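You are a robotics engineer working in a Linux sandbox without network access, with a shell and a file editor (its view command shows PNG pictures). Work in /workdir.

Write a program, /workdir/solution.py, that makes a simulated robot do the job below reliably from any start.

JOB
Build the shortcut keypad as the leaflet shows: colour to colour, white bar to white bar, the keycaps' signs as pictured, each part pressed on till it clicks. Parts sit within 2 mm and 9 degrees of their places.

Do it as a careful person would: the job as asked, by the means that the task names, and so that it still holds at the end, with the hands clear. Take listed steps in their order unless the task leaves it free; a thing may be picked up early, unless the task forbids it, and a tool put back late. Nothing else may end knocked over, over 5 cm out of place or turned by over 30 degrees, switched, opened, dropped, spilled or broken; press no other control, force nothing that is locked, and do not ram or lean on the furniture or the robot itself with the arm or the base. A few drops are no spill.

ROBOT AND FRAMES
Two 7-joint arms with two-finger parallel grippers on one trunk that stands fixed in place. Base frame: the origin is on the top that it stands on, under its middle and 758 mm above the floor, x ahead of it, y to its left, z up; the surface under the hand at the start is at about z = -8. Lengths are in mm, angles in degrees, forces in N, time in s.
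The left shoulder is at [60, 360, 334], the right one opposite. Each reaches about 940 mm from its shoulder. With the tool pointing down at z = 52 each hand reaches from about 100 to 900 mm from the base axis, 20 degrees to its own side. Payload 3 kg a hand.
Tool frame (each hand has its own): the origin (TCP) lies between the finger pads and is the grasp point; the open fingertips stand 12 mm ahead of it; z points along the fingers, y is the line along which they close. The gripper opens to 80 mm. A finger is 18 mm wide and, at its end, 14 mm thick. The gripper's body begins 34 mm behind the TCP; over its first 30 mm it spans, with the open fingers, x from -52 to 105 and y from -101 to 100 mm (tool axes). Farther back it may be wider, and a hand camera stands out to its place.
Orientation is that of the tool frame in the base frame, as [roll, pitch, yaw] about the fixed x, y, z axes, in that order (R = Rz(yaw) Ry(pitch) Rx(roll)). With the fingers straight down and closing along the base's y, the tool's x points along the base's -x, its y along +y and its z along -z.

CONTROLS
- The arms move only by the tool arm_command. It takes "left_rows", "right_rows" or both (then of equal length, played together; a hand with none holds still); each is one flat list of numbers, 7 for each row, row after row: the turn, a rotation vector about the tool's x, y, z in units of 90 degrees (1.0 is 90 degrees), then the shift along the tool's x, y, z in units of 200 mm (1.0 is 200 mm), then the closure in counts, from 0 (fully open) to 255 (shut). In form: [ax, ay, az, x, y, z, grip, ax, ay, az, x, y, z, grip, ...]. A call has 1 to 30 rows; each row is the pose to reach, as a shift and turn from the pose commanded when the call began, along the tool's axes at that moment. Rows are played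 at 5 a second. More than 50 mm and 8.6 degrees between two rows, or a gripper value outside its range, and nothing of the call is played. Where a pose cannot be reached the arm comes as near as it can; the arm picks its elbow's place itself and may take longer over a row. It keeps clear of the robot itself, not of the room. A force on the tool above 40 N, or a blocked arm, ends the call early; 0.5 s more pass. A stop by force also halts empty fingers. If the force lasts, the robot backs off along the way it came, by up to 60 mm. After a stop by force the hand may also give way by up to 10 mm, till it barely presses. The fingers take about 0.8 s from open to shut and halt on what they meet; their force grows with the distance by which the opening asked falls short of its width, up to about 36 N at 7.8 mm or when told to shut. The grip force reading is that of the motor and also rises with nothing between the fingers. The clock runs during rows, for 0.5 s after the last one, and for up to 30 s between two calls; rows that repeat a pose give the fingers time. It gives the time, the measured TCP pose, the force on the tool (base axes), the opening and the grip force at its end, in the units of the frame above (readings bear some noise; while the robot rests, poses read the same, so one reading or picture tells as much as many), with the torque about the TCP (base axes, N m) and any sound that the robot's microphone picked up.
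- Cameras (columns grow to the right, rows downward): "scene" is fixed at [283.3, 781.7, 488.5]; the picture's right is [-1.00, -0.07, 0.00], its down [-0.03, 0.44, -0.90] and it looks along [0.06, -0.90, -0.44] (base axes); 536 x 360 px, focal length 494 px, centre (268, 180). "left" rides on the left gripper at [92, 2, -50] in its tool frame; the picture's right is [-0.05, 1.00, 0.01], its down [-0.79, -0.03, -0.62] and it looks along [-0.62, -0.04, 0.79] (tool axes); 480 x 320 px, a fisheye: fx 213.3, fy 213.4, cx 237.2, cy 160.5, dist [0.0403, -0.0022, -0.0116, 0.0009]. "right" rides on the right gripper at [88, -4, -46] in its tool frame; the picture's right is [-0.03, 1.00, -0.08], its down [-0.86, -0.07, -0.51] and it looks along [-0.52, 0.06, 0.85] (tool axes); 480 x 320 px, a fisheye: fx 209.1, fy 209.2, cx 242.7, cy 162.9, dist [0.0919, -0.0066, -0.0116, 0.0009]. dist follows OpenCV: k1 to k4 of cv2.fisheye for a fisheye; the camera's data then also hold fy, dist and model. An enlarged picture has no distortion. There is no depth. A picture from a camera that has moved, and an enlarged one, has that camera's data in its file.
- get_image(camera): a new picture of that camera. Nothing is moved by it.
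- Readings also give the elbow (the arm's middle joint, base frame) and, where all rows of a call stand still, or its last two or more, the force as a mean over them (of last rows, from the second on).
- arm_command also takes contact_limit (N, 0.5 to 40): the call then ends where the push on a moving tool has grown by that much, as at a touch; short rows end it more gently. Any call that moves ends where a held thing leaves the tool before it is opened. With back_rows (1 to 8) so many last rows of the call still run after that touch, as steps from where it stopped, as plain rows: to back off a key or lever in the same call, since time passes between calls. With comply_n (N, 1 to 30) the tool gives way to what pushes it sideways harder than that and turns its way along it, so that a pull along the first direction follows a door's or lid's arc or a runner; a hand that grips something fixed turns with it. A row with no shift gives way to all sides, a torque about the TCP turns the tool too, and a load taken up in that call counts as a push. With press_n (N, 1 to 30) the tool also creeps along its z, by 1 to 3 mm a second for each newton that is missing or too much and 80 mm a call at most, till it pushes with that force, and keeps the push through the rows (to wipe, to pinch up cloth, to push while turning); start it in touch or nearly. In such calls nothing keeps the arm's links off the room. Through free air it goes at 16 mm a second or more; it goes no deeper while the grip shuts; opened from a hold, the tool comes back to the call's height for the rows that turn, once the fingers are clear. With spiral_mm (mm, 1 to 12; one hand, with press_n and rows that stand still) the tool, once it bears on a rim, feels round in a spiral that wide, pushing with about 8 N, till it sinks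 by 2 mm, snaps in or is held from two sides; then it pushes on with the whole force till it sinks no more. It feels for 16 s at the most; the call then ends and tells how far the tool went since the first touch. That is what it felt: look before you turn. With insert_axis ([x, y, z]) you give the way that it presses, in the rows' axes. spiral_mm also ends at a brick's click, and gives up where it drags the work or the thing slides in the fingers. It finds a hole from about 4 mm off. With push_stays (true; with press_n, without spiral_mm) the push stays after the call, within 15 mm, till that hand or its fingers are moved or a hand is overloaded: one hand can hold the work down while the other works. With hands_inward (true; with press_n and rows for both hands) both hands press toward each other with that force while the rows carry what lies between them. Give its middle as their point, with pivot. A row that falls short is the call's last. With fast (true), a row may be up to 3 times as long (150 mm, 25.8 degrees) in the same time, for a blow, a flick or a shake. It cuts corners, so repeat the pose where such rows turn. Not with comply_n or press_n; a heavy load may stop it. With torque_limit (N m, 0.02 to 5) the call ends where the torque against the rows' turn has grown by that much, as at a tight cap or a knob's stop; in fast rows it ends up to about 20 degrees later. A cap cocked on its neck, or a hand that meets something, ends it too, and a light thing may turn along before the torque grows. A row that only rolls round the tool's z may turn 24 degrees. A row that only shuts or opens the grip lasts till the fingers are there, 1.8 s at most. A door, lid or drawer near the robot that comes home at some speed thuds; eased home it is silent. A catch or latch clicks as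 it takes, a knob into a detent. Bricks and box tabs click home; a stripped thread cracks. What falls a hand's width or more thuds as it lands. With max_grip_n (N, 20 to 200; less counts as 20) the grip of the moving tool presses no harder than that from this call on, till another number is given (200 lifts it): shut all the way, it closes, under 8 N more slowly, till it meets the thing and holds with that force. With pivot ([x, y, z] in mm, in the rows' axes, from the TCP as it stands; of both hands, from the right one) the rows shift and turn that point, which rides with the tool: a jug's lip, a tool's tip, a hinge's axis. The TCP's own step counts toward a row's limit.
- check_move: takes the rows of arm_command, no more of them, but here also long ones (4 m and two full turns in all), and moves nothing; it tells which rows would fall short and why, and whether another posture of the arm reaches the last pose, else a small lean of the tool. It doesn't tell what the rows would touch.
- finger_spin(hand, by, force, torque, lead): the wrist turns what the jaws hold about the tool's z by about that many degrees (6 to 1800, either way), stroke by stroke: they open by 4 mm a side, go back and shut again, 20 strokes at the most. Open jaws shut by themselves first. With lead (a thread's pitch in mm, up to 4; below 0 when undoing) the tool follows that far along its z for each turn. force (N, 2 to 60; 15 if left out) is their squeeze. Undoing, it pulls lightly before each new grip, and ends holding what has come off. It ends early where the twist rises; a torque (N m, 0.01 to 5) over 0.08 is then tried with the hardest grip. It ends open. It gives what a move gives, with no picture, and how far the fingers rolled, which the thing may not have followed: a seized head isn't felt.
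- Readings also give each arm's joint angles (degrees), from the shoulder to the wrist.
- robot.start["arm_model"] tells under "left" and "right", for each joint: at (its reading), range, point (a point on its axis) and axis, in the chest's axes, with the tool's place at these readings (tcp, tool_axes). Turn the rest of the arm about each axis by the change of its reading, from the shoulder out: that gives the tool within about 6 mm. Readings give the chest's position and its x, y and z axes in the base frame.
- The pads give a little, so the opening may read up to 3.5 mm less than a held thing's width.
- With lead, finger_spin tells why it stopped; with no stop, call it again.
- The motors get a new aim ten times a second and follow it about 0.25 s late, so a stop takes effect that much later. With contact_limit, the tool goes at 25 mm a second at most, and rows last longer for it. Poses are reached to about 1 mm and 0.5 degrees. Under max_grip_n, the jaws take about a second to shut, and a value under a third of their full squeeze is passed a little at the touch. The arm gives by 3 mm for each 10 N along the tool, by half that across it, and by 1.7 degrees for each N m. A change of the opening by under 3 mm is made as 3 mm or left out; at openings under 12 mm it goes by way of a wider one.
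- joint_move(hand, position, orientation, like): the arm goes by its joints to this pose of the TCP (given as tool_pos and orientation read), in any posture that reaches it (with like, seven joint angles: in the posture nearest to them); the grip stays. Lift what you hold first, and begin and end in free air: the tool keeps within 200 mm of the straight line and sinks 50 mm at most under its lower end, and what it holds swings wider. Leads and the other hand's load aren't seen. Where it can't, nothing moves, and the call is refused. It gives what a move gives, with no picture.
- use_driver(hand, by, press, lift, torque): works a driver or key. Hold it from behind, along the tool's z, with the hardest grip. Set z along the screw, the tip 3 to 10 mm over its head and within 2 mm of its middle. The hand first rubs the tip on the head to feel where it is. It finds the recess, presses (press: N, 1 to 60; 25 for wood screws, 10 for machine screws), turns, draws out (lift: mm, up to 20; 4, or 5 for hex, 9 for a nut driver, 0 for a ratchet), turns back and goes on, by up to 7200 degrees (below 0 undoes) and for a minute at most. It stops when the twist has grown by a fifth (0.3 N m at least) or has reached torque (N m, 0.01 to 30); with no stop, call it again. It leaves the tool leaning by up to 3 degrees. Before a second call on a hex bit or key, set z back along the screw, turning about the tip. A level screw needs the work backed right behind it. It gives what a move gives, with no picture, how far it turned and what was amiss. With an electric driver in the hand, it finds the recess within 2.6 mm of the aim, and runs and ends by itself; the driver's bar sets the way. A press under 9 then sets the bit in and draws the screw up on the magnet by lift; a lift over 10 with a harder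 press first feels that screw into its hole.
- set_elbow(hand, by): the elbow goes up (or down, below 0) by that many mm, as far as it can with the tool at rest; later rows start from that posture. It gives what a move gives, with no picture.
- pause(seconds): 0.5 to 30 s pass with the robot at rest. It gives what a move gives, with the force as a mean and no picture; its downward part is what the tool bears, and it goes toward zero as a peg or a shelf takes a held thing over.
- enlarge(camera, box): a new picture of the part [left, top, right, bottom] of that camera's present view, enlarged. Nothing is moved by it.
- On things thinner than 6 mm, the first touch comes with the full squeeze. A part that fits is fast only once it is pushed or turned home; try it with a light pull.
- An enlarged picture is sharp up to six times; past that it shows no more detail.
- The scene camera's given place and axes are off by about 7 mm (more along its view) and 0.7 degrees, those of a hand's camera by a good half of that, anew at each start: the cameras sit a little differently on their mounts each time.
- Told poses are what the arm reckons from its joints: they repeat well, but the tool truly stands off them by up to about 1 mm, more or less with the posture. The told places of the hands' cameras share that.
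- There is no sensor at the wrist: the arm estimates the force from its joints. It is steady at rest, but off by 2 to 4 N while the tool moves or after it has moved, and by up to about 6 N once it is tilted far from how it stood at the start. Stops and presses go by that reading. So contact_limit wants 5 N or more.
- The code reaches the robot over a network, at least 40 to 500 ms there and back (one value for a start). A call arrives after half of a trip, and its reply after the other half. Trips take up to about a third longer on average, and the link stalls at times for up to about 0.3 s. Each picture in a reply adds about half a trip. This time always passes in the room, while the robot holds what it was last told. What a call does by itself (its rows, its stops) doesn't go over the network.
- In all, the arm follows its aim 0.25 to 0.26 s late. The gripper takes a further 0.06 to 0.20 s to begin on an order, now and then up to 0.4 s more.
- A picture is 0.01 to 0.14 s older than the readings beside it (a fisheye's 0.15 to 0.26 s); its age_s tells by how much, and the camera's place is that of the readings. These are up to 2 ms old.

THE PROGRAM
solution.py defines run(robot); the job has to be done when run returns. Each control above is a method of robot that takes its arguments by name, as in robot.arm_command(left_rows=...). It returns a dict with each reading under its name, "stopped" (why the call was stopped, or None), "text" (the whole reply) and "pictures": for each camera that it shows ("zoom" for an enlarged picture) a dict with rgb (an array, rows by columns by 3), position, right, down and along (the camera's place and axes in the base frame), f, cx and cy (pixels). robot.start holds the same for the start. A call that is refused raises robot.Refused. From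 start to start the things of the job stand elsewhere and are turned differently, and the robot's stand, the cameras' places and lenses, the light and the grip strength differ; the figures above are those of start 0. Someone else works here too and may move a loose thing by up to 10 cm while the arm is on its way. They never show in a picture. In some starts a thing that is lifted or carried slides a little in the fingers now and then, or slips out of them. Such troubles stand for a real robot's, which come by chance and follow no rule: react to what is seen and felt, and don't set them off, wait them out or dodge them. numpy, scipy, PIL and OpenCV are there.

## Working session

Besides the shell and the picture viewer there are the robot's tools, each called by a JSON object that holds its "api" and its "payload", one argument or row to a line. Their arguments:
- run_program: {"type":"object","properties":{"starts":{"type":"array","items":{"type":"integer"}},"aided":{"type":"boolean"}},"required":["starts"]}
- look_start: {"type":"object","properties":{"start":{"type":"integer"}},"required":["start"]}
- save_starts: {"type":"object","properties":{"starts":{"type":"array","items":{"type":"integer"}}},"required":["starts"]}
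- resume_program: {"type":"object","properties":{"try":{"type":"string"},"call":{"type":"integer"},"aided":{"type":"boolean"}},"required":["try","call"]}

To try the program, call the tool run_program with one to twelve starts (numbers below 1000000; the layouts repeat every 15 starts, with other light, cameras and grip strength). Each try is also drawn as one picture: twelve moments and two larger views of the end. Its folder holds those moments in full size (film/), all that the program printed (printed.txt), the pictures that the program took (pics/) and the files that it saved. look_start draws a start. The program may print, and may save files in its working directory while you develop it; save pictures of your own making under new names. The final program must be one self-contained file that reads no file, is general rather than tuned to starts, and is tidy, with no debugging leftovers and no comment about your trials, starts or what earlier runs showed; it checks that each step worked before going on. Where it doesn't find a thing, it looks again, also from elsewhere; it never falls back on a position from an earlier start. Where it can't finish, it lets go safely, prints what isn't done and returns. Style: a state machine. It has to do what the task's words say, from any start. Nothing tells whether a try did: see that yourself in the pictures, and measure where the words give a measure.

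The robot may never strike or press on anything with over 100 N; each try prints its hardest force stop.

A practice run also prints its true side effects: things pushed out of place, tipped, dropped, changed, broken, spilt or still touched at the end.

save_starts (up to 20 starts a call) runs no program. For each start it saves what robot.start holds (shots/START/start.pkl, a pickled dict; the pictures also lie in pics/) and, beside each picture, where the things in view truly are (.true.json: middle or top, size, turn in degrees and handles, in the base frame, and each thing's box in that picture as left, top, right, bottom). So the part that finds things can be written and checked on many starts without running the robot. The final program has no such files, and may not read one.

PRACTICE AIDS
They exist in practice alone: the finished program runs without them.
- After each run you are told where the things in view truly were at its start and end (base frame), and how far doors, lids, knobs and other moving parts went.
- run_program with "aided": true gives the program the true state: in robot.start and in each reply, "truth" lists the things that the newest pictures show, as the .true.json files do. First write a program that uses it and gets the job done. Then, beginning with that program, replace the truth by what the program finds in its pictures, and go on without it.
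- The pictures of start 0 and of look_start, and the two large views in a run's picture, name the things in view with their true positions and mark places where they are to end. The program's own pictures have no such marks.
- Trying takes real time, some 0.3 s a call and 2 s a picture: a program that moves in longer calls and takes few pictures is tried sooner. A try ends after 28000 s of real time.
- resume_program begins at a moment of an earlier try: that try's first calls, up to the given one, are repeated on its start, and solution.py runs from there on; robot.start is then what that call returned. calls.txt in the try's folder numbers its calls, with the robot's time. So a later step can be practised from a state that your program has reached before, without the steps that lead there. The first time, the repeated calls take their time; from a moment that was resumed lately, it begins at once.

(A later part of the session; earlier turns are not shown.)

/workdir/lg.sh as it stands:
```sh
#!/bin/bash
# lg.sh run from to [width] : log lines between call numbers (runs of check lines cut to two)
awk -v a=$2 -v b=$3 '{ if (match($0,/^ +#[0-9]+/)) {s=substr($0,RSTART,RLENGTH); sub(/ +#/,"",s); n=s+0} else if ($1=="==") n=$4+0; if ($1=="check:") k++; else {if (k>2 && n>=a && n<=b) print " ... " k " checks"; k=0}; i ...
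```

{"api": "run_program", "payload": {
  "starts": [194,195,197,199,200,201,202,203,204,205,207,208]
}}

```text
start 194: the program ran to its end; ended at 882 s after 707 calls; force stops 0; side effects: none; picture: runs/071_start194/film.png
truly, at the start (base frame, mm): keypad case middle [187.0, 101.0, 11.0], turned -95.0 degrees; red key switch middle [200.0, -109.0, 26.0], turned 106.0 degrees; red keycap middle [293.0, -72.0, 24.0], turned 115.0 degrees; green key switch middle [182.0, -79.0, 26.0], turned -54.0 degrees; green keycap middle [244.0, -127.0, 24.0], turned -102.0 degrees; yellow key switch middle [192.0, -26.0, 26.0], turned 83.0 degrees; yellow keycap middle [286.0, -173.0, 24.0], turned -53.0 degrees; blue key switch middle [256.0, -81.0, 26.0], turned 135.0 degrees; blue keycap middle [298.0, -129.0, 24.0], turned 145.0 degrees; orange key switch middle [239.0, -46.0, 26.0], turned 5.0 degrees; orange keycap middle [312.0, -30.0, 24.0], turned -32.0 degrees; purple keycap middle [229.0, -157.0, 24.0], turned 93.0 degrees; volume knob middle [203.0, -230.0, 27.0], turned -64.0 degrees; display middle [280.0, -220.0, 26.0], turned 84.0 degrees; pencil middle [515.0, -308.0, 76.0], turned -108.0 degrees; pencil middle [519.0, -272.0, 76.0], turned 72.0 degrees
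truly, at the end (base frame, mm): keypad case middle [187.0, 102.0, 11.0], turned -95.0 degrees; blue keycap middle [154.0, 158.0, 27.0], turned -94.0 degrees; orange keycap middle [152.0, 126.0, 27.0], turned 85.0 degrees; purple keycap middle [149.0, 95.0, 27.0], turned 175.0 degrees; volume knob middle [212.0, 48.0, 25.0], turned 145.0 degrees; volume knob middle [156.0, 52.0, 25.0], turned -68.0 degrees; display middle [233.0, 120.0, 16.0], turned -94.0 degrees; keypad leaflet middle [463.0, -15.0, 133.0], turned -91.0 degrees; keypad parts board middle [236.0, -126.0, 10.0], turned -97.0 degrees
truly, parts that move: wide desk drawer slides from 0 (shut) to 340 (open) mm: 0 at the start, 0 to 0 on the way, 0 at the end; notebook cover turns from 0 (shut) to 170 (open) degrees: -0 at the start, -0 to -0 on the way, -0 at the end; laptop lid turns from 0 (shut) to 110 (open) degrees: -0 at the start, -0 to -0 on the way, -0 at the end
[707] The keypad is built.
['calibrate', 'survey', 'push:display', 'push:yellow switch', 'push:green switch', 'push:red switch', 'push:purple switch', 'push:orange switch', 'calibrate', 'push:blue switch'] pics 166 real 1054

start 195: the program ran to its end; ended at 816 s after 357 calls; force stops 0; side effects: none; picture: runs/071_start195/film.png
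truly, at the start (base frame, mm): keypad case middle [241.0, 143.0, 8.0], turned -107.0 degrees; red key switch middle [150.0, -74.0, 23.0], turned -109.0 degrees; red keycap middle [281.0, -14.0, 21.0], turned -119.0 degrees; green key switch middle [193.0, -131.0, 23.0], turned 162.0 degrees; green keycap middle [155.0, -26.0, 21.0], turned -110.0 degrees; yellow key switch middle [260.0, -55.0, 23.0], turned 73.0 degrees; yellow keycap middle [202.0, -90.0, 21.0], turned -6.0 degrees; blue key switch middle [132.0, -131.0, 23.0], turned 36.0 degrees; blue keycap middle [236.0, -111.0, 21.0], turned -83.0 degrees; orange key switch middle [168.0, 9.0, 23.0], turned 7.0 degrees; orange keycap middle [206.0, -48.0, 21.0], turned -53.0 degrees; purple key switch middle [223.0, -13.0, 23.0], turned 19.0 degrees; purple keycap middle [251.0, -152.0, 21.0], turned -170.0 degrees; volume knob middle [132.0, -166.0, 23.0], turned 83.0 degrees; volume knob middle [176.0, -199.0, 23.0], turned -13.0 degrees; display middle [242.0, -206.0, 22.0], turned 84.0 degrees
truly, at the end (base frame, mm): keypad case middle [241.0, 143.0, 8.0], turned -107.0 degrees; red key switch middle [261.0, 193.0, 17.0], turned -107.0 degrees; red keycap middle [281.0, -14.0, 21.0], turned -119.0 degrees; green key switch middle [251.0, 162.0, 14.0], turned -107.0 degrees; green keycap middle [155.0, -26.0, 21.0], turned -110.0 degrees; yellow key switch middle [242.0, 133.0, 14.0], turned -107.0 degrees; yellow keycap middle [202.0, -90.0, 21.0], turned -6.0 degrees; blue key switch middle [132.0, -131.0, 23.0], turned 36.0 degrees; blue keycap middle [236.0, -111.0, 21.0], turned -83.0 degrees; orange key switch middle [168.0, 9.0, 23.0], turned 7.0 degrees; orange keycap middle [206.0, -48.0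, 21.0], turned -53.0 degrees; purple key switch middle [223.0, -13.0, 23.0], turned 19.0 degrees; purple keycap middle [251.0, -152.0, 21.0], turned -170.0 degrees; volume knob middle [132.0, -166.0, 23.0], turned 83.0 degrees; volume knob middle [176.0, -199.0, 23.0], turned -13.0 degrees; display middle [290.0, 151.0, 13.0], turned -107.0 degrees
[221] Setback in carry: the red switch has left the fingers
[241] Setback in approach: the red switch is not where it was
[283] Setback in approach: the red switch is not where it was
[352] Setback in approach: the red switch is not where it was
[357] Not fitted: red switch, purple switch, orange switch, blue switch, yellow keycap, green keycap, red keycap, purple keycap, orange keycap, blue keycap, knob, knob
['calibrate', 'survey', 'push:display', 'push:yellow switch', 'push:green switch', 'survey', 'survey', 'survey', 'calibrate'] pics 83 real 1125

start 197: the program ran to its end; ended at 843 s after 718 calls; force stops 0; side effects: none; picture: runs/071_start197/film.png
truly, at the start (base frame, mm): keypad case middle [318.0, 139.0, 8.0], turned 113.0 degrees; red key switch middle [266.0, -127.0, 23.0], turned 80.0 degrees; red keycap middle [347.0, -78.0, 21.0], turned -24.0 degrees; green key switch middle [348.0, -38.0, 23.0], turned 23.0 degrees; green keycap middle [240.0, -27.0, 21.0], turned 101.0 degrees; yellow key switch middle [285.0, 1.0, 23.0], turned 1.0 degrees; yellow keycap middle [288.0, -159.0, 21.0], turned -82.0 degrees; blue key switch middle [241.0, 18.0, 23.0], turned 83.0 degrees; blue keycap middle [250.0, -71.0, 21.0], turned 130.0 degrees; orange key switch middle [348.0, 5.0, 23.0], turned -41.0 degrees; orange keycap middle [230.0, -124.0, 21.0], turned -90.0 degrees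; purple key switch middle [285.0, -50.0, 23.0], turned -157.0 degrees; purple keycap middle [297.0, -94.0, 21.0], turned 147.0 degrees; volume knob middle [325.0, -134.0, 23.0], turned -12.0 degrees; volume knob middle [231.0, -160.0, 23.0], turned -87.0 degrees; display middle [333.0, -177.0, 22.0], turned 86.0 degrees
truly, at the end (base frame, mm): keypad case middle [219.0, 164.0, 8.0], turned 113.0 degrees; red keycap middle [236.0, 116.0, 24.0], turned -67.0 degrees; green key switch middle [224.0, 144.0, 14.0], turned 113.0 degrees; green keycap middle [224.0, 144.0, 24.0], turned 113.0 degrees; yellow keycap middle [212.0, 172.0, 24.0], turned -67.0 degrees; blue keycap middle [272.0, 131.0, 24.0], turned 113.0 degrees; orange key switch middle [261.0, 159.0, 14.0], turned 113.0 degrees; orange keycap middle [261.0, 159.0, 24.0], turned -68.0 degrees; purple keycap middle [249.0, 187.0, 24.0], turned -157.0 degrees; volume knob middle [174.0, 200.0, 22.0], turned 10.0 degrees; volume knob middle [224.0, 221.0, 22.0], turned -63.0 degrees; display middle [188.0, 129.0, 13.0], turned 113.0 degrees; keypad parts board middle [286.0, -89.0, 7.0], turned -94.0 degrees; laptop lid middle [354.0, 450.0, 8.0], turned to -0.0 degrees (shut 0.0, open 110.0); laptop middle [354.0, 450.0, -1.0], turned -90.0 degrees; keypad leaflet middle [588.0, 61.0, 118.0], turned -90.0 degrees
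truly, parts that move: laptop lid turns from 0 (shut) to 110 (open) degrees: -0 at the start, -0 to -0 on the way, -0 at the end
[56] Setback in calibrate: the case was seen from too few sides
[718] The keypad is built.
['calibrate', 'find_case', 'calibrate', 'survey', 'push:display', 'push:yellow switch', 'push:green switch', 'push:red switch', 'push:purple switch', 'push:orange switch', 'calibrate'] pics 177 real 978

start 199: the program ran to its end; ended at 740 s after 670 calls; force stops 1, the hardest at 40 N; side effects: none; picture: runs/071_start199/film.png
truly, at the start (base frame, mm): keypad case middle [246.0, 77.0, 16.0], turned -30.0 degrees; red key switch middle [337.0, -120.0, 30.0], turned 121.0 degrees; red keycap middle [229.0, -126.0, 28.0], turned -67.0 degrees; green key switch middle [242.0, -164.0, 30.0], turned -176.0 degrees; green keycap middle [241.0, -203.0, 28.0], turned -124.0 degrees; yellow key switch middle [279.0, -119.0, 30.0], turned -158.0 degrees; yellow keycap middle [322.0, -154.0, 28.0], turned 65.0 degrees; blue key switch middle [322.0, -210.0, 30.0], turned -85.0 degrees; blue keycap middle [269.0, -72.0, 28.0], turned 61.0 degrees; orange key switch middle [336.0, -86.0, 30.0], turned 22.0 degrees; orange keycap middle [273.0, -157.0, 28.0], turned -115.0 degrees; purple key switch middle [274.0, -213.0, 30.0], turned 179.0 degrees; purple keycap middle [226.0, -74.0, 28.0], turned -91.0 degrees; volume knob middle [217.0, -259.0, 31.0], turned 32.0 degrees; volume knob middle [301.0, -244.0, 31.0], turned 48.0 degrees; display middle [346.0, -249.0, 30.0], turned 92.0 degrees
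truly, at the end (base frame, mm): keypad case middle [246.0, 77.0, 16.0], turned -29.0 degrees; red key switch middle [202.0, 106.0, 22.0], turned -29.0 degrees; red keycap middle [202.0, 106.0, 31.0], turned -119.0 degrees; green keycap middle [229.0, 91.0, 31.0], turned -29.0 degrees; yellow key switch middle [256.0, 76.0, 22.0], turned -29.0 degrees; yellow keycap middle [256.0, 76.0, 31.0], turned -30.0 degrees; blue key switch middle [182.0, 71.0, 22.0], turned -29.0 degrees; blue keycap middle [182.0, 71.0, 31.0], turned -29.0 degrees; orange key switch middle [209.0, 56.0, 22.0], turned -29.0 degrees; orange keycap middle [209.0, 56.0, 31.0], turned -29.0 degrees; purple key switch middle [236.0, 41.0, 22.0], turned -29.0 degrees; purple keycap middle [236.0, 41.0, 31.0], turned -29.0 degrees; volume knob middle [277.0, 29.0, 30.0], turned 63.0 degrees; volume knob middle [304.0, 78.0, 30.0], turned 18.0 degrees; display middle [248.0, 126.0, 21.0], turned -29.0 degrees; keypad leaflet middle [524.0, -68.0, 135.0], turned -96.0 degrees
[351] Setback in carry: stopped in row 8 (left hand): the held thing left the tool; the commanded pose is now the measured one
[670] The keypad is built.
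['calibrate', 'survey', 'push:display', 'push:yellow switch', 'push:green switch', 'push:red switch', 'push:purple switch', 'push:orange switch', 'set_down:blue switch', 'survey', 'set_down:blue switch', 'push:blue switch'] pics 167 real 914

start 200: the program ran to its end; ended at 1090 s after 782 calls; force stops 0; side effects: none; picture: runs/071_start200/film.png
truly, at the start (base frame, mm): keypad case middle [258.0, 177.0, 14.0], turned -107.0 degrees; red key switch middle [238.0, -47.0, 29.0], turned 45.0 degrees; red keycap middle [341.0, -19.0, 27.0], turned 15.0 degrees; green key switch middle [244.0, -79.0, 29.0], turned 34.0 degrees; green keycap middle [310.0, -42.0, 27.0], turned -118.0 degrees; yellow key switch middle [311.0, 5.0, 29.0], turned 115.0 degrees; yellow keycap middle [350.0, -102.0, 27.0], turned -172.0 degrees; blue key switch middle [271.0, 63.0, 29.0], turned 57.0 degrees; blue keycap middle [297.0, -94.0, 27.0], turned -96.0 degrees; orange key switch middle [321.0, 42.0, 29.0], turned -139.0 degrees; orange keycap middle [347.0, -69.0, 27.0], turned 94.0 degrees; purple key switch middle [247.0, 0.0, 29.0], turned 152.0 degrees; purple keycap middle [370.0, 26.0, 27.0], turned 126.0 degrees; volume knob middle [227.0, -144.0, 29.0], turned 171.0 degrees; volume knob middle [286.0, -136.0, 29.0], turned -16.0 degrees; display middle [318.0, -156.0, 29.0], turned 76.0 degrees
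truly, at the end (base frame, mm): keypad case middle [258.0, 177.0, 14.0], turned -107.0 degrees; red key switch middle [277.0, 227.0, 20.0], turned -107.0 degrees; red keycap middle [277.0, 227.0, 30.0], turned 74.0 degrees; green key switch middle [268.0, 197.0, 20.0], turned -107.0 degrees; green keycap middle [268.0, 197.0, 30.0], turned -110.0 degrees; yellow key switch middle [259.0, 167.0, 20.0], turned -107.0 degrees; yellow keycap middle [259.0, 167.0, 30.0], turned -107.0 degrees; blue key switch middle [237.0, 239.0, 20.0], turned -107.0 degrees; blue keycap middle [237.0, 239.0, 30.0], turned -107.0 degrees; orange key switch middle [228.0, 209.0, 20.0], turned -107.0 degrees; orange keycap middle [228.0, 209.0, 30.0], turned 73.0 degrees; purple key switch middle [219.0, 179.0, 20.0], turned -107.0 degrees; purple keycap middle [219.0, 179.0, 30.0], turned -107.0 degrees; volume knob middle [271.0, 119.0, 28.0], turned -54.0 degrees; volume knob middle [216.0, 135.0, 28.0], turned 62.0 degrees; display middle [306.0, 185.0, 19.0], turned -106.0 degrees
[653] Setback in grip: the way down to the knob is blocked
[670] Setback in grip: the way down to the knob is blocked
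[720] Setback in approach: the knob is not where it was
[782] The keypad is built.
['calibrate', 'survey', 'push:display', 'push:yellow switch', 'set_down:green switch', 'push:green switch', 'push:red switch', 'push:purple switch', 'push:orange switch', 'push:blue switch', 'push:green keycap', 'push:red keycap', 'survey', 'push:knob'] pics 175 real 1262

start 201: the program ran to its end; ended at 886 s after 663 calls; force stops 1, the hardest at 40 N; side effects: none; picture: runs/071_start201/film.png
truly, at the start (base frame, mm): keypad case middle [278.0, 112.0, 10.0], turned -169.0 degrees; red key switch middle [207.0, -164.0, 24.0], turned 147.0 degrees; red keycap middle [289.0, -127.0, 22.0], turned 156.0 degrees; green key switch middle [238.0, -135.0, 24.0], turned -64.0 degrees; green keycap middle [264.0, -181.0, 22.0], turned 44.0 degrees; yellow key switch middle [204.0, -96.0, 24.0], turned 79.0 degrees; yellow keycap middle [312.0, -205.0, 22.0], turned 29.0 degrees; blue key switch middle [258.0, -93.0, 24.0], turned 157.0 degrees; blue keycap middle [306.0, -171.0, 22.0], turned -61.0 degrees; orange key switch middle [207.0, -223.0, 24.0], turned 145.0 degrees; orange keycap middle [263.0, -227.0, 22.0], turned 95.0 degrees; purple key switch middle [202.0, -132.0, 24.0], turned 29.0 degrees; purple keycap middle [288.0, -72.0, 22.0], turned 102.0 degrees; volume knob middle [201.0, -257.0, 24.0], turned -30.0 degrees; volume knob middle [269.0, -259.0, 24.0], turned -159.0 degrees; display middle [319.0, -252.0, 24.0], turned 104.0 degrees
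truly, at the end (base frame, mm): keypad case middle [275.0, 113.0, 10.0], turned -170.0 degrees; red keycap middle [325.0, 119.0, 25.0], turned -80.0 degrees; green keycap middle [296.0, 113.0, 25.0], turned -170.0 degrees; yellow keycap middle [266.0, 108.0, 25.0], turned 9.0 degrees; blue keycap middle [318.0, 157.0, 25.0], turned 8.0 degrees; orange keycap middle [289.0, 152.0, 25.0], turned -170.0 degrees; purple keycap middle [259.0, 146.0, 25.0], turned 100.0 degrees; volume knob middle [221.0, 130.0, 23.0], turned 11.0 degrees; volume knob middle [231.0, 77.0, 23.0], turned -143.0 degrees; display middle [302.0, 76.0, 15.0], turned -169.0 degrees; keypad leaflet middle [520.0, -28.0, 125.0], turned -91.0 degrees; laptop lid middle [313.0, 381.0, 10.0], turned to -0.0 degrees (shut 0.0, open 110.0); laptop middle [313.0, 381.0, 0.0], turned -87.0 degrees; keypad parts board middle [254.0, -174.0, 8.0], turned -91.0 degrees; eraser middle [551.0, 351.0, 0.0], turned -75.0 degrees
truly, parts that move: laptop lid turns from 0 (shut) to 110 (open) degrees: -0 at the start, -0 to -0 on the way, -0 at the end
[663] The keypad is built.
['calibrate', 'survey', 'push:display', 'push:yellow switch', 'push:green switch', 'push:red switch', 'push:purple switch', 'set_down:orange switch', 'push:orange switch', 'push:blue switch', 'push:yellow keycap', 'push:blue keycap'] pics 164 real 1070

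start 202: the program ran to its end; ended at 758 s after 646 calls; force stops 0; side effects: none; picture: runs/071_start202/film.png
truly, at the start (base frame, mm): keypad case middle [237.0, 97.0, 14.0], turned -164.0 degrees; red key switch middle [325.0, -141.0, 29.0], turned 19.0 degrees; red keycap middle [306.0, -51.0, 27.0], turned -160.0 degrees; green key switch middle [187.0, -86.0, 29.0], turned 179.0 degrees; green keycap middle [267.0, -27.0, 27.0], turned 56.0 degrees; yellow key switch middle [271.0, -149.0, 29.0], turned 28.0 degrees; yellow keycap middle [238.0, -58.0, 27.0], turned 161.0 degrees; blue key switch middle [219.0, -169.0, 29.0], turned 103.0 degrees; blue keycap middle [198.0, -127.0, 27.0], turned 10.0 degrees; orange key switch middle [295.0, -106.0, 29.0], turned 35.0 degrees; orange keycap middle [175.0, -25.0, 27.0], turned 11.0 degrees; purple key switch middle [230.0, -23.0, 29.0], turned 45.0 degrees; purple keycap middle [255.0, -118.0, 27.0], turned -92.0 degrees; volume knob middle [215.0, -208.0, 29.0], turned -33.0 degrees; volume knob middle [262.0, -191.0, 29.0], turned -165.0 degrees; display middle [307.0, -188.0, 28.0], turned 104.0 degrees
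truly, at the end (base frame, mm): keypad case middle [237.0, 100.0, 14.0], turned -164.0 degrees; red key switch middle [287.0, 110.0, 20.0], turned -164.0 degrees; red keycap middle [287.0, 110.0, 30.0], turned -74.0 degrees; green key switch middle [258.0, 102.0, 20.0], turned -164.0 degrees; green keycap middle [258.0, 102.0, 30.0], turned -164.0 degrees; yellow key switch middle [228.0, 93.0, 20.0], turned -164.0 degrees; yellow keycap middle [228.0, 93.0, 30.0], turned -164.0 degrees; blue keycap middle [276.0, 149.0, 30.0], turned -164.0 degrees; orange key switch middle [247.0, 141.0, 20.0], turned -164.0 degrees; orange keycap middle [247.0, 141.0, 30.0], turned -74.0 degrees; purple keycap middle [217.0, 132.0, 30.0], turned -74.0 degrees; volume knob middle [180.0, 112.0, 28.0], turned -18.0 degrees; volume knob middle [196.0, 58.0, 28.0], turned -149.0 degrees; display middle [269.0, 64.0, 19.0], turned -164.0 degrees; keypad leaflet middle [515.0, 50.0, 137.0], turned -83.0 degrees; keypad parts board middle [249.0, -113.0, 13.0], turned -78.0 degrees
[646] The keypad is built.
['calibrate', 'survey', 'push:yellow switch', 'push:green switch', 'push:red switch', 'push:purple switch', 'push:orange switch', 'push:blue switch', 'push:orange keycap'] pics 157 real 938

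start 203: the program ran to its end; ended at 701 s after 611 calls; force stops 0; side effects: none; picture: runs/071_start203/film.png
truly, at the start (base frame, mm): keypad case middle [333.0, 96.0, 8.0], turned 19.0 degrees; red key switch middle [216.0, -218.0, 23.0], turned -14.0 degrees; red keycap middle [315.0, -116.0, 21.0], turned -61.0 degrees; green key switch middle [247.0, -200.0, 23.0], turned 131.0 degrees; green keycap middle [220.0, -168.0, 21.0], turned 148.0 degrees; yellow key switch middle [278.0, -130.0, 23.0], turned -50.0 degrees; yellow keycap middle [255.0, -245.0, 21.0], turned 22.0 degrees; blue key switch middle [245.0, -49.0, 23.0], turned 166.0 degrees; blue keycap middle [318.0, -155.0, 21.0], turned -47.0 degrees; orange key switch middle [265.0, -97.0, 23.0], turned -34.0 degrees; orange keycap middle [237.0, -80.0, 21.0], turned 86.0 degrees; purple key switch middle [311.0, -76.0, 23.0], turned 21.0 degrees; purple keycap middle [224.0, -133.0, 21.0], turned -41.0 degrees; volume knob middle [356.0, -82.0, 23.0], turned -59.0 degrees; volume knob middle [329.0, -196.0, 23.0], turned -121.0 degrees; display middle [305.0, -244.0, 23.0], turned 76.0 degrees
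truly, at the end (base frame, mm): 
[611] The keypad is built.
['calibrate', 'survey', 'push:display', 'push:yellow switch', 'push:green switch', 'push:red switch', 'push:purple switch', 'push:orange switch', 'push:blue switch'] pics 159 real 878

start 204: the program ran to its end; ended at 784 s after 721 calls; force stops 0; side effects: none; picture: runs/071_start204/film.png
truly, at the start (base frame, mm): keypad case middle [212.0, 258.0, 7.0], turned -162.0 degrees; red key switch middle [296.0, 113.0, 22.0], turned -158.0 degrees; red keycap middle [292.0, -15.0, 20.0], turned 76.0 degrees; green key switch middle [247.0, 81.0, 22.0], turned -86.0 degrees; green keycap middle [238.0, 111.0, 20.0], turned -167.0 degrees; yellow key switch middle [235.0, -31.0, 22.0], turned -134.0 degrees; yellow keycap middle [304.0, 27.0, 20.0], turned 106.0 degrees; blue key switch middle [174.0, 13.0, 22.0], turned -176.0 degrees; blue keycap middle [249.0, -72.0, 20.0], turned 11.0 degrees; orange key switch middle [247.0, 30.0, 22.0], turned 43.0 degrees; orange keycap middle [196.0, 115.0, 20.0], turned 155.0 degrees; purple key switch middle [301.0, 63.0, 22.0], turned 82.0 degrees; purple keycap middle [181.0, -19.0, 20.0], turned 23.0 degrees; volume knob middle [190.0, -49.0, 22.0], turned -128.0 degrees; volume knob middle [186.0, 79.0, 22.0], turned -169.0 degrees; display middle [293.0, -63.0, 22.0], turned 92.0 degrees
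truly, at the end (base frame, mm): keypad case middle [230.0, 235.0, 7.0], turned -147.0 degrees; red key switch middle [277.0, 261.0, 13.0], turned -147.0 degrees; red keycap middle [277.0, 261.0, 23.0], turned 122.0 degrees; green key switch middle [251.0, 243.0, 13.0], turned -147.0 degrees; green keycap middle [251.0, 243.0, 23.0], turned -147.0 degrees; yellow key switch middle [224.0, 226.0, 13.0], turned -147.0 degrees; yellow keycap middle [224.0, 226.0, 23.0], turned -147.0 degrees; blue keycap middle [255.0, 296.0, 23.0], turned 33.0 degrees; orange key switch middle [228.0, 278.0, 13.0], turned -147.0 degrees; orange keycap middle [228.0, 278.0, 23.0], turned -147.0 degrees; purple key switch middle [201.0, 261.0, 13.0], turned -147.0 degrees; purple keycap middle [201.0, 261.0, 23.0], turned 33.0 degrees; volume knob middle [202.0, 182.0, 21.0], turned -66.0 degrees; volume knob middle [171.0, 230.0, 21.0], turned -166.0 degrees; display middle [273.0, 209.0, 12.0], turned -147.0 degrees; keypad parts board middle [235.0, 25.0, 5.0], turned -88.0 degrees
[721] The keypad is built.
['calibrate', 'find_case', 'survey', 'push:display', 'push:yellow switch', 'push:green switch', 'push:red switch', 'push:purple switch', 'push:orange switch', 'push:blue switch', 'push:green keycap', 'push:blue keycap', 'push:knob'] pics 170 real 1023

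start 205: the program ran to its end; ended at 828 s after 648 calls; force stops 1, the hardest at 52 N; side effects: none; picture: runs/071_start205/film.png
truly, at the start (base frame, mm): keypad case middle [248.0, 107.0, 10.0], turned -1.0 degrees; red key switch middle [340.0, -54.0, 24.0], turned 53.0 degrees; red keycap middle [206.0, -82.0, 23.0], turned -54.0 degrees; green key switch middle [271.0, -91.0, 24.0], turned 126.0 degrees; green keycap middle [234.0, 5.0, 23.0], turned -122.0 degrees; yellow key switch middle [326.0, -148.0, 24.0], turned -100.0 degrees; yellow keycap middle [283.0, -57.0, 23.0], turned 98.0 degrees; blue key switch middle [203.0, -120.0, 24.0], turned -163.0 degrees; blue keycap middle [241.0, -149.0, 23.0], turned -41.0 degrees; orange key switch middle [347.0, -23.0, 24.0], turned -109.0 degrees; orange keycap middle [230.0, -51.0, 23.0], turned 88.0 degrees; purple key switch middle [296.0, 5.0, 24.0], turned -132.0 degrees; purple keycap middle [324.0, -90.0, 23.0], turned 172.0 degrees; volume knob middle [181.0, -172.0, 25.0], turned -25.0 degrees; volume knob middle [236.0, -184.0, 25.0], turned -33.0 degrees; display middle [307.0, -189.0, 24.0], turned 79.0 degrees
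truly, at the end (base frame, mm): keypad case middle [247.0, 109.0, 10.0], turned -2.0 degrees; red keycap middle [195.0, 114.0, 26.0], turned -92.0 degrees; green keycap middle [226.0, 113.0, 26.0], turned -2.0 degrees; yellow keycap middle [256.0, 112.0, 26.0], turned 178.0 degrees; blue keycap middle [194.0, 74.0, 26.0], turned -2.0 degrees; orange keycap middle [225.0, 73.0, 26.0], turned 88.0 degrees; purple keycap middle [255.0, 72.0, 26.0], turned 179.0 degrees; volume knob middle [297.0, 80.0, 24.0], turned 9.0 degrees; volume knob middle [298.0, 136.0, 24.0], turned 51.0 degrees; display middle [227.0, 152.0, 15.0], turned -2.0 degrees; keypad parts board middle [270.0, -95.0, 8.0], turned -101.0 degrees; keypad leaflet middle [541.0, 24.0, 117.0], turned -87.0 degrees
[295] Setback in approach: the orange switch is not where it was
[648] The keypad is built.
['calibrate', 'survey', 'push:display', 'push:yellow switch', 'push:red switch', 'push:purple switch', 'survey', 'push:orange switch', 'push:blue switch', 'push:knob'] pics 162 real 987

start 207: the program ran to its end; ended at 1066 s after 759 calls; force stops 0; side effects: none; picture: runs/071_start207/film.png
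truly, at the start (base frame, mm): keypad case middle [259.0, 300.0, 15.0], turned 136.0 degrees; red key switch middle [187.0, 59.0, 29.0], turned 83.0 degrees; red keycap middle [197.0, -61.0, 27.0], turned -114.0 degrees; green key switch middle [290.0, 138.0, 29.0], turned -69.0 degrees; green keycap middle [267.0, 15.0, 27.0], turned 8.0 degrees; yellow key switch middle [194.0, 122.0, 29.0], turned -11.0 degrees; yellow keycap middle [309.0, 33.0, 27.0], turned 46.0 degrees; blue key switch middle [294.0, 100.0, 29.0], turned 0.0 degrees; blue keycap middle [302.0, 69.0, 27.0], turned 99.0 degrees; orange key switch middle [245.0, 101.0, 29.0], turned 115.0 degrees; orange keycap middle [248.0, 60.0, 27.0], turned 162.0 degrees; purple key switch middle [204.0, -2.0, 29.0], turned -126.0 degrees; purple keycap middle [238.0, 134.0, 27.0], turned 139.0 degrees; volume knob middle [186.0, 92.0, 30.0], turned -166.0 degrees; volume knob middle [267.0, -42.0, 30.0], turned 1.0 degrees; display middle [321.0, -32.0, 29.0], turned 78.0 degrees
truly, at the end (base frame, mm): keypad case middle [281.0, 290.0, 15.0], turned 123.0 degrees; red keycap middle [306.0, 244.0, 30.0], turned -57.0 degrees; green key switch middle [289.0, 270.0, 21.0], turned 123.0 degrees; green keycap middle [289.0, 270.0, 30.0], turned 123.0 degrees; yellow key switch middle [272.0, 296.0, 21.0], turned 123.0 degrees; yellow keycap middle [272.0, 296.0, 30.0], turned 123.0 degrees; blue key switch middle [340.0, 267.0, 21.0], turned 123.0 degrees; blue keycap middle [340.0, 267.0, 30.0], turned -57.0 degrees; orange key switch middle [323.0, 293.0, 21.0], turned 123.0 degrees; orange keycap middle [323.0, 293.0, 30.0], turned 34.0 degrees; purple keycap middle [306.0, 319.0, 30.0], turned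 123.0 degrees; volume knob middle [275.0, 348.0, 29.0], turned -72.0 degrees; volume knob middle [228.0, 317.0, 29.0], turned 67.0 degrees; display middle [256.0, 248.0, 20.0], turned 123.0 degrees; keypad leaflet middle [529.0, 207.0, 128.0], turned -82.0 degrees; keypad parts board middle [244.0, 48.0, 13.0], turned -85.0 degrees
[759] The keypad is built.
['calibrate', 'find_case', 'find_case', 'survey', 'push:display', 'push:yellow switch', 'set_down:green switch', 'push:green switch', 'push:red switch', 'push:purple switch', 'push:orange switch', 'push:blue switch', 'push:knob'] pics 171 real 1246

start 208: the program ran to its end; ended at 952 s after 688 calls; force stops 0; side effects: none; picture: runs/071_start208/film.png
truly, at the start (base frame, mm): keypad case middle [325.0, 126.0, 10.0], turned 5.0 degrees; red key switch middle [324.0, -64.0, 25.0], turned 121.0 degrees; red keycap middle [263.0, -1.0, 23.0], turned 163.0 degrees; green key switch middle [211.0, -117.0, 25.0], turned -33.0 degrees; green keycap middle [274.0, -81.0, 23.0], turned 42.0 degrees; yellow key switch middle [334.0, -14.0, 25.0], turned 24.0 degrees; yellow keycap middle [261.0, -42.0, 23.0], turned 167.0 degrees; blue key switch middle [216.0, -63.0, 25.0], turned -107.0 degrees; blue keycap middle [223.0, -20.0, 23.0], turned -133.0 degrees; orange key switch middle [313.0, -105.0, 25.0], turned 43.0 degrees; orange keycap middle [266.0, -116.0, 23.0], turned 68.0 degrees; purple key switch middle [209.0, 18.0, 25.0], turned 178.0 degrees; purple keycap middle [331.0, 21.0, 23.0], turned 21.0 degrees; volume knob middle [210.0, -153.0, 25.0], turned -170.0 degrees; volume knob middle [279.0, -160.0, 25.0], turned -137.0 degrees; display middle [340.0, -146.0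, 25.0], turned 92.0 degrees
truly, at the end (base frame, mm): keypad case middle [326.0, 127.0, 10.0], turned 5.0 degrees; red key switch middle [273.0, 126.0, 16.0], turned 5.0 degrees; red keycap middle [273.0, 126.0, 26.0], turned 95.0 degrees; green keycap middle [304.0, 129.0, 26.0], turned 5.0 degrees; yellow key switch middle [336.0, 132.0, 16.0], turned 5.0 degrees; yellow keycap middle [336.0, 132.0, 26.0], turned -175.0 degrees; blue key switch middle [276.0, 85.0, 16.0], turned 5.0 degrees; blue keycap middle [276.0, 85.0, 26.0], turned -176.0 degrees; orange key switch middle [308.0, 88.0, 16.0], turned 5.0 degrees; orange keycap middle [308.0, 88.0, 26.0], turned 5.0 degrees; purple keycap middle [339.0, 91.0, 26.0], turned 5.0 degrees; volume knob middle [375.0, 160.0, 24.0], turned -79.0 degrees; volume knob middle [380.0, 104.0, 24.0], turned -74.0 degrees; display middle [301.0, 169.0, 15.0], turned 5.0 degrees; keypad leaflet middle [515.0, -45.0, 131.0], turned -102.0 degrees; keypad parts board middle [265.0, -74.0, 9.0], turned -89.0 degrees
[516] Setback in carry: stopped in row 4 (left hand): the held thing left the tool; the commanded pose is now the measured one
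[535] Setback in carry: stopped in row 5 (left hand): the held thing left the tool; the commanded pose is now the measured one
[688] The keypad is built.
['calibrate', 'survey', 'push:display', 'push:yellow switch', 'push:green switch', 'push:red switch', 'push:purple switch', 'push:orange switch', 'push:blue switch', 'survey', 'survey', 'set_down:blue keycap', 'push:knob', 'push:knob'] pics 177 real 1133
```

```bash
cd /workdir && ./lg.sh 071_start195 210 357 170 | grep -v " PART " | head -150; ls runs/071_start195 | tail -30
```

```text
 #211 6r [149.9, -73.1, 48.6] Fz 2.8 gap 24.0 [ 79 19 -1 147 1 14 -32] E[ 94 184 607]
 find_loose v54 red switch q=0.91 [150.18 -73.74 15.36][ -0. -0. -108.6] d [0.54 0.4 0. ][0. 0. 0.] hue 0.00 tilt 0 under 3.7
== grip call 212 t=307 real=350 left red switch
 #214 3r [150.4, -73.6, 48.5] Fz 1.3 gap 24.0 
 CENTRE 0.6 [150.18 -73.74 33.86] calls 1 first [-0.28 0.64] left [0.22 0.14]
 #215 10r {'contact_limit': 8} [150.8, -73.5, 34.2] Fz 2.7 gap 24.0 
 #216 2r [150.9, -73.5, 34.3] Fz 2.8 gap 14.4 
 #217 3r [150.3, -73.3, 56.2] Fz 0.7 gap 14.4 
== carry call 217 t=315 real=357 left red switch
 #219 12r [260.0, 193.0, 55.6] Fz 2.0 gap 14.4 [ 97 5 -40 174 58 4 -107] E[101 262 643]
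 #220 joint_move [ 110 8 -50 172 66 7 -114] [88.0, 249.1, 640.0] stopped (left hand): the held thing left the tool; the commanded pose is now the measured one
 #221 joint_move [ 120 11 -59 171 72 10 -118] [71.1, 237.0, 635.9] 
!! Setback in carry: the red switch has left the fingers
== recover call 221 t=322 real=365 left red switch
 #222 2r [260.1, 193.1, 56.7] Fz 1.5 gap 10.4 
== survey call 222 t=323 real=366 left red switch
 #225 6r [329.0, 135.8, 107.0] Fz 0.8 gap 10.4 [ 142 20 -91 162 50 27 -101] E[ 24 228 631]
 #228 17r [257.3, 204.4, 302.9] Fz 0.0 gap 79.6 [ 146 61 -128 152 39 108 -12] E[-114 166 531]
 #229 joint_move [ 27 -37 0 156 13 86 24] [-48.9, 416.1, 637.2] 
 find_loose v56 red switch q=0.42 [259.78 195.7 11.4 ][ 0. 0. -19.1] d [ 1.43 -4.69 -3.96][ 0. 0. -19.1] hue 0.00 tilt 0 under -0.3
 find_loose v56 red switch q=0.00 [218.57 200.39 11.4 ][0. 0. 0.] d [ 0.22 0. -3.96][0. 0. 0.] hue 0.79 tilt 0 under -0.3
 find_loose v56 red switch q=0.00 [202.39 141.76 11.4 ][0. 0. 0.] d [ 0.05 -0.63 -3.96][0. 0. 0.] hue 0.63 tilt 0 under -0.3
 find_loose v56 red switch q=0.00 [210.48 172.09 11.4 ][0. 0. 0.] d [ 0.13 -0.3 -3.96][0. 0. 0.] hue 0.40 tilt 0 under -0.3
 find_loose v56 red switch q=0.00 [244.85 149.85 11.4 ][0. 0. 0.] d [ 0.5 -0.54 -3.96][0. 0. 0.] hue 0.78 tilt 0 under -0.3
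 find_loose v56 red switch q=0.00 [283.26 139.74 11.4 ][0. 0. 0.] d [ 0.92 -0.65 -3.96][0. 0. 0.] hue 0.44 tilt 0 under -0.3
 find_loose v56 red switch q=0.00 [214.35 228.39 15.36][0. 0. 0.] d [0. 0. 0.][0. 0. 0.] hue 0.30 tilt 0 under 3.7
 find_loose v57 red switch q=0.00 [202.39 109.41 11.4 ][0. 0. 0.] d [ 0.05 -0.98 -3.96][0. 0. 0.] hue 0.45 tilt 0 under -0.3
== approach call 232 t=336 real=499 left red switch
 PLAN cost 1.5 left yaw 0 rest None grasp 0/0 twist -115 radius 259 hand 99 fingers [21.82 2.93]
 check (row 15: joint 2, 4 at its end; short by 5.0 mm and 4.0 degrees; another posture of the arm reache
 check (row 16: joint 2, 4 at its end; short by 3.0 mm and 2.0 degrees; another posture of the arm reaches th
 ... 4 checks
 #238 30r [210.1, -0.9, 77.8] Fz 2.5 gap 22.0 [ 41 9 22 157 -26 15 -88] E[133 255 634]
 #239 13r [259.8, 195.3, 48.7] Fz 1.2 gap 22.0 [ 22 6 1 174 -57 0 -119] E[166 315 639]
 #240 joint_move [ 10 7 11 173 -63 2 -114] [172.0, 323.0, 638.2] 
 find_loose v58 red switch q=0.46 [262.45 191.69 11.4 ][ 0. 0. -83.6] d [ 3.84 -2.92 0. ][ 0. 0. -64.5] hue 0.00 tilt 0 under -0.3
!! Setback in approach: the red switch is not where it was
== recover call 241 t=396 real=531 left red switch
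 #242 2r [259.5, 195.1, 52.2] Fz 1.1 gap 22.0 
== survey call 242 t=410 real=539 left red switch
 check (row 1: the arm would meet the robot's body; short by 27.0 mm and 0.0 degrees; another posture of the arm reaches the last pose)
 check (row 1: the arm would meet the robot's body; short by 30.0 mm and 0.0 degrees; another posture of the arm reaches the last pose)
 ... 6 checks
 #249 joint_move [ 38 -3 2 165 0 18 -160] [110.0, 317.0, 653.9] 
 #252 30r [271.0, 72.0, 302.5] Fz 0.0 gap 80.0 [ 14 -31 25 151 40 74 53] E[-45 350 643]
 #253 4r [271.2, 72.1, 302.5] Fz 0.2 gap 80.0 
 #254 joint_move [ 40 -28 1 152 30 66 61] [-0.0, 408.0, 652.1] 
 find_loose v60 red switch q=0.57 [258.93 192.71 11.4 ][ -0. -0. -106.8] d [ 3.47 -2.89 -3.96][ -0. -0. -106.8] hue 0.00 tilt 0 under -0.3
 find_loose v61 red switch q=0.00 [217.39 197.35 11.4 ][0. 0. 0.] d [-0.08 1.76 -3.96][0. 0. 0.] hue 0.79 tilt 0 under -0.3
 find_loose v62 red switch q=0.00 [201.21 138.72 11.4 ][0. 0. 0.] d [-0.26 1.12 -3.96][0. 0. 0.] hue 0.62 tilt 0 under -0.3
 find_loose v62 red switch q=0.00 [199.19 167.03 11.4 ][0. 0. 0.] d [-0.28 1.43 -3.96][0. 0. 0.] hue 0.31 tilt 0 under -0.3
 find_loose v62 red switch q=0.00 [243.67 146.81 11.4 ][0. 0. 0.] d [ 0.2 1.21 -3.96][0. 0. 0.] hue 0.79 tilt 0 under -0.3
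 find_loose v63 red switch q=0.00 [286.13 84.13 11.4 ][0. 0. 0.] d [ 0.66 0.53 -3.96][0. 0. 0.] hue 0.36 tilt 0 under -0.3
 find_loose v64 red switch q=0.00 [151.47 33.6 15.36][0. 0. 0.] d [0. 0. 0.][0. 0. 0.] hue 0.51 tilt 0 under 3.7
 find_loose v65 red switch q=0.00 [301.47 391.6 15.36][0. 0. 0.] d [0. 0. 0.][0. 0. 0.] hue 1.57 tilt 0 under 3.7
== approach call 261 t=424 real=702 left red switch
 PLAN cost 4.7 left yaw 0 rest None grasp 0/0 twist 158 radius 260 hand 99 fingers [24.42 5.46]
 check (row 7: joint 4 at its end; short by 16.0 mm and 3.0 degrees; another posture of the arm reaches the last pose)
 check (row 8: joint 4 at its end; short by 26.0 mm and 5.0 degrees; another posture of the arm reaches the last pose)
 #266 10r [257.7, 192.8, 99.1] Fz 2.1 gap 24.4 [-17 -46 85 174 79 47 64] E[-127 215 560]
 #267 joint_move [-18 -47 86 174 80 48 64] [-130.0, 214.0, 555.0] 
 find_loose v66 red switch q=0.54 [258.61 187.44 23.95][-117.8 -88.1 -47.6] d [ 5.14 1.22 12.55][ 0.5 -136.3 -0.4] hue 0.00 tilt 136 under -0.3
== approach call 268 t=523 real=726 left red switch
 PLAN cost 14.3 left yaw None rest [248.39 -63.12 22.08][114.6 -0.1 138.2] grasp 1/-89 twist 158 radius 260 hand 99 fingers [24.52 5.62]
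 #271 6r [327.1, 134.2, 106.9] Fz 0.6 gap 24.4 [-38 -46 93 158 73 48 65] E[-71 154 551]
 #272 joint_move [-13 -5 56 165 14 19 104] [90.8, 297.1, 653.1] 
 #275 9r [271.7, 228.8, 63.7] Fz 2.1 gap 24.4 [-13 4 24 170 77 44 9] E[163 349 644]
 find_loose v67 red switch q=0.58 [260.1 191.03 28.1 ][-119.4 -87.1 -45.7] d [ 5.65 0.44 -0.33][ 0.3 -1.2 1.5] hue 0.00 tilt 138 under 3.7
== approach call 276 t=548 real=762 left red switch
 PLAN cost 14.1 left yaw None rest [248.36 -63.24 22.24][-115.9 -0.2 -136.7] grasp -1/-87 twist 156 radius 259 hand 99 fingers [24.6 9.79]
 #279 4r [272.5, 232.1, 63.8] Fz 2.8 gap 24.4 
 find_loose v68 red switch q=0.54 [260.37 191.04 28.17][-119.4 -87.1 -44.8] d [0.12 0.25 0.01][ 0.5 -0.4 0.2] hue 0.00 tilt 138 under 3.7
 #282 5r [262.7, 199.5, 47.8] Fz 2.6 gap 24.4 [ -4 9 22 168 87 42 5] E[187 337 634]
 find_loose v69 red switch q=0.65 [259.6 189.56 37.3 ][-170.3 26.6 -26.5] d [ 4.89 -0.5 -7.87][-38.9 -12.9 80.4] hue 0.00 tilt 162 under 10.3
!! Setback in approach: the red switch is not where it was
== recover call 283 t=584 real=812 left red switch
 #284 7r [263.3, 199.6, 57.0] Fz 2.6 gap 24.4 [132 17 -70 171 78 16 57] E[ 40 221 629]
== survey call 284 t=597 real=820 left red switch
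 #287 6r [334.6, 143.2, 107.2] Fz 2.0 gap 24.4 [140 26 -89 161 56 32 72] E[ 8 209 619]
 #290 17r [286.4, 332.2, 302.7] Fz 1.7 gap 80.0 [ 143 58 -133 157 18 92 -52] E[-95 168 548]
 #291 joint_move [ 16 -40 0 157 -9 89 -17] [-74.0, 398.0, 630.2] 
 find_loose v71 red switch q=0.52 [258.99 197.68 21.96][ -0. -0. -107.8] d [ 0.21 -2.69 6.6 ][ -0. -0. -107.8] hue 0.00 tilt 0 under 10.3
 find_loose v71 red switch q=0.00 [220.62 204.68 11.4 ][0. 0. 0.] d [-0.16 -1.69 -3.96][0. 0. 0.] hue 0.79 tilt 0 under -0.3
 find_loose v72 red switch q=0.00 [202.42 146.04 11.4 ][0. 0. 0.] d [-0.36 -2.33 -3.96][0. 0. 0.] hue 0.59 tilt 0 under -0.3
 find_loose v71 red switch q=0.09 [213.23 177.72 23.93][-12.3 135.8 5.2] d [ 0.45 -0.65 8.58][-12.3 135.8 5.2] hue 0.35 tilt 136 under -0.3
 find_loose v71 red switch q=0.00 [246.9 152.11 11.4 ][0. 0. 0.] d [ 0.12 -2.26 -3.96][0. 0. 0.] hue 0.73 tilt 0 under -0.3
 find_loose v71 red switch q=0.00 [297.45 174.35 11.4 ][0. 0. 0.] d [ 0.66 -2.02 -3.96][0. 0. 0.] hue 0.26 tilt 0 under -0.3
 find_loose v71 red switch q=0.00 [283.3 139.98 11.4 ][0. 0. 0.] d [ 0.51 -2.39 -3.96][0. 0. 0.] hue 0.52 tilt 0 under -0.3
 find_loose v73 red switch q=0.00 [212.78 234.37 15.36][0. 0. 0.] d [0. 0. 0.][0. 0. 0.] hue 0.48 tilt 0 under 3.7
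== approach call 295 t=610 real=968 left red switch
 PLAN cost 5.7 left yaw 0 rest None grasp 0/12 twist -24 radius 256 hand 99 fingers [24.42 99. ]
 #298 13r [243.4, 153.0, 88.3] Fz -0.2 gap 24.8 [ 59 -7 -12 172 -30 24 -32] E[ 97 332 657]
 #299 joint_move [ 78 -7 -33 172 -36 25 -28] [108.9, 342.0, 655.9] 
 find_loose v74 red switch q=0.57 [260.49 194.24 11.4 ][ -0. -0. -106.8] d [ 2.82 2.48 -10.55][0. 0. 0.9] hue 0.00 tilt 0 under -0.3
== change_arm call 300 t=686 real=995 left red switch
 #303 6r [292.5, 98.0, 106.6] Fz 1.2 gap 24.8 [ 82 -2 -32 160 -22 30 -38] E[112 305 652]
 #306 17r [207.3, 10.6, 303.3] Fz 1.1 gap 80.0 [ 83 -21 -26 143 16 71 53] E[ 90 406 656]
 #307 8r [207.0, 9.8, 520.2] Fz 0.4 gap 80.0 [ 81 -32 -10 121 -5 90 73] E[ 59 458 646]
 #308 joint_move [ 33 -51 -8 100 -8 130 23] [-97.0, 476.9, 596.0] 
 #309 2r [210.4, 359.8, 700.6] Fz 2.4 gap 80.0 
 #312 19r [218.1, -14.6, 310.5] Fz 0.6 gap 80.0 [ -7 -33 55 138 43 90 26] E[ -63 -277 625]
 #313 joint_move [ 54 -18 0 141 23 76 45] [47.9, -376.9, 659.9] 
== calibrate call 313 t=721 real=1017 right red switch
 #316 10r [192.3, 161.3, 174.2] Fz 1.0 gap 80.0 [ 62 12 14 130 -4 39 83] E[ 110 -225 627]
 find v75 case q=0.66 [260.72 166.94 -2.33][ -0. 0.4 -107. ] d [-11.58 25.26 -38.69][-0.3 0.2 -0.3] 
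 settle v75 case q=0.66 [260.72 166.96 -2.41][ -0.1 0.6 -106.9] d [-0.02 -0. -0.09][-0.1 0.1 0. ] 
 #320 10r [262.7, 164.3, 78.3] Fz 1.1 gap 80.0 [ 54 27 14 124 -13 30 34] E[ 171 -173 578]
 find v76 case q=0.64 [255.1 172.57 -1.43][ -0. 0. -106.9] d [-13.24 -2.75 -13.72][-0. -0. 0.1] 
 settle v76 case q=0.59 [255.12 172.65 -2. ][ -0.6 0.5 -106.9] d [-0.08 0. -0.57][-0.6 -0.1 0. ] 
 #324 11r [261.7, 185.2, 189.0] Fz 0.1 gap 80.0 [ 52 31 24 97 -20 80 -11] E[ 171 -161 567]
 #325 joint_move [ 74 28 -1 98 -9 77 -19] [124.7, -147.2, 573.1] 
 find v77 case q=0.71 [246.12 164.87 -4.09][ 0.1 -0.3 -107.2] d [ 5.18 -9.79 -33.89][ 0.3 -0.1 -0.3] 
 settle v77 case q=0.70 [246.13 164.86 -3.92][ 0.2 -0.5 -107.2] d [0.01 0.01 0.18][ 0.2 -0. 0. ] 
 #329 9r [235.0, 177.8, 83.7] Fz -1.3 gap 80.0 [ 70 28 4 118 -24 42 -47] E[ 129 -148 573]
 find v78 case q=0.63 [243.68 163.93 -3.01][ -0. -0.6 -107. ] d [ -0.35 -8.44 -17.16][ 0.4 -0.3 0.1] 
 settle v78 case q=0.64 [243.69 163.93 -2.95][ -0. -0.7 -107. ] d [-0.01 0.01 0.06][ 0.1 -0. 0. ] 
 #333 10r [243.8, 167.2, 77.2] Fz 0.7 gap 80.0 [ 50 28 20 124 -19 30 -106] E[ 179 -176 577]
 find v79 case q=0.56 [241.65 157.39 -1.42][ 0.3 -0.3 -106.9] d [ 12.29 -8.96 -13.13][0.3 0. 0.1] 
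 settle v79 case q=0.56 [241.68 157.4 -1.37][ 0.3 -0.3 -106.9] d [-0.02 0.02 0.05][0. 0. 0.] 
 #337 9r [260.2, 193.9, 136.6] Fz -1.7 gap 80.0 [ 38 27 32 118 -22 40 -150] E[ 192 -198 585]
 #338 joint_move [ 69 23 2 119 -1 38 -164] [130.0, -175.0, 594.2] 
 find v80 case q=0.88 [249.25 152.76 -1.99][ 0.6 -0.4 -106.8] d [ 17.02 4.86 -22.31][0.6 0.2 0.1] 
 settle v80 case q=0.89 [249.23 152.79 -1.91][ 0.7 -0.6 -106.8] d [-0.02 -0.02 0.07][ 0.2 -0. 0. ] 
 TOUCH 1.06 11.7
 CAL 6 [ -1.99 -1.71 -15.4 ][-0.4 -0.4 0.1] 1.0084795227682892 11.704468013024673
== approach call 339 t=748 real=1041 right red switch
 PLAN cost 0.0 right yaw 0 rest None grasp 0/0 twist -42 radius 589 hand 99 fingers [24.32 5.97]
 #342 24r [274.6, 242.1, 98.5] Fz 0.3 gap 24.0 [ 93 37 -24 106 22 42 -17] E[ 80 -109 542]
 #343 joint_move [ 69 34 1 107 -1 40 -3] [145.9, -131.0, 551.1] 
 find_loose v81 red switch q=0.59 [260.27 193.09 11.41][ -0. -0. -106.7] d [1.16 0.12 0. ][0. 0. 0.1] hue 0.00 tilt 0 under -0.3
 #346 6r [260.9, 193.1, 48.2] Fz -0.7 gap 24.0 [ 69 34 1 118 -2 29 -2] E[ 146 -133 552]
 find_loose v82 red switch q=0.64 [258.65 186.66 24.16][-118.9 -88.5 -44.7] d [ 6.63 0.3 12.76][ 0.1 -138.3 0.9] hue 0.00 tilt 138 under -0.3
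== approach call 347 t=770 real=1079 right red switch
 PLAN cost 13.8 right yaw None rest [166.69 -64.4 21.83][ -87.5 -36.4 -109.2] grasp -1/54 twist 138 radius 592 hand 99 fingers [24.48 6.09]
 #350 26r [247.7, 149.8, 108.6] Fz -2.0 gap 24.0 [ 29 32 43 118 -28 53 -165] E[ 227 -205 568]
 #351 joint_move [ 68 24 2 119 -2 49 -182] [135.2, -169.1, 588.0] 
 find_loose v83 red switch q=0.71 [261.66 196.6 10.51][ 21.5 16.2 -105.5] d [-1.33 0.23 17.1 ][ -0.5 161.5 -1.1] hue 0.00 tilt 23 under -3.5
!! Setback in approach: the red switch is not where it was
== finish call 352 t=791 real=1111 right red switch
 #353 2r [247.3, 149.5, 121.2] Fz -1.7 gap 24.0 
 #356 30r [222.4, 4.5, 280.1] Fz -0.1 gap 80.0 [ 70 -10 -10 136 13 74 32] E[ 81 -344 660]
 #357 7r [219.3, -11.8, 294.9] Fz -0.7 gap 80.0 [ 66 -17 -11 142 21 72 46] E[ 67 -380 660]
!! Not fitted: red switch, purple switch, orange switch, blue switch, yellow keycap, green keycap, red keycap, purple keycap, orange keycap, blue keycap, knob, knob
o044_approach_green_switch.jpg
o045_carry_case.jpg
o046_carry_green_switch.jpg
o047_align_case.jpg
o048_align_green_switch.jpg
o049_check_case.jpg
o050_check_green_switch.jpg
o051_check_case.jpg
o052_check_green_switch.jpg
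o053_approach_red_switch.jpg
o054_approach_red_switch.jpg
o058_approach_red_switch.jpg
o066_approach_red_switch.jpg
o067_approach_red_switch.jpg
o068_approach_red_switch.jpg
o069_approach_red_switch.jpg
o074_approach_red_switch.jpg
o075_calibrate_case.jpg
o076_calibrate_case.jpg
o077_calibrate_case.jpg
o078_calibrate_case.jpg
o079_calibrate_case.jpg
o080_calibrate_case.jpg
o081_approach_red_switch.jpg
o082_approach_red_switch.jpg
o083_approach_red_switch.jpg
pics
printed.txt
room.npy
solution.py
```

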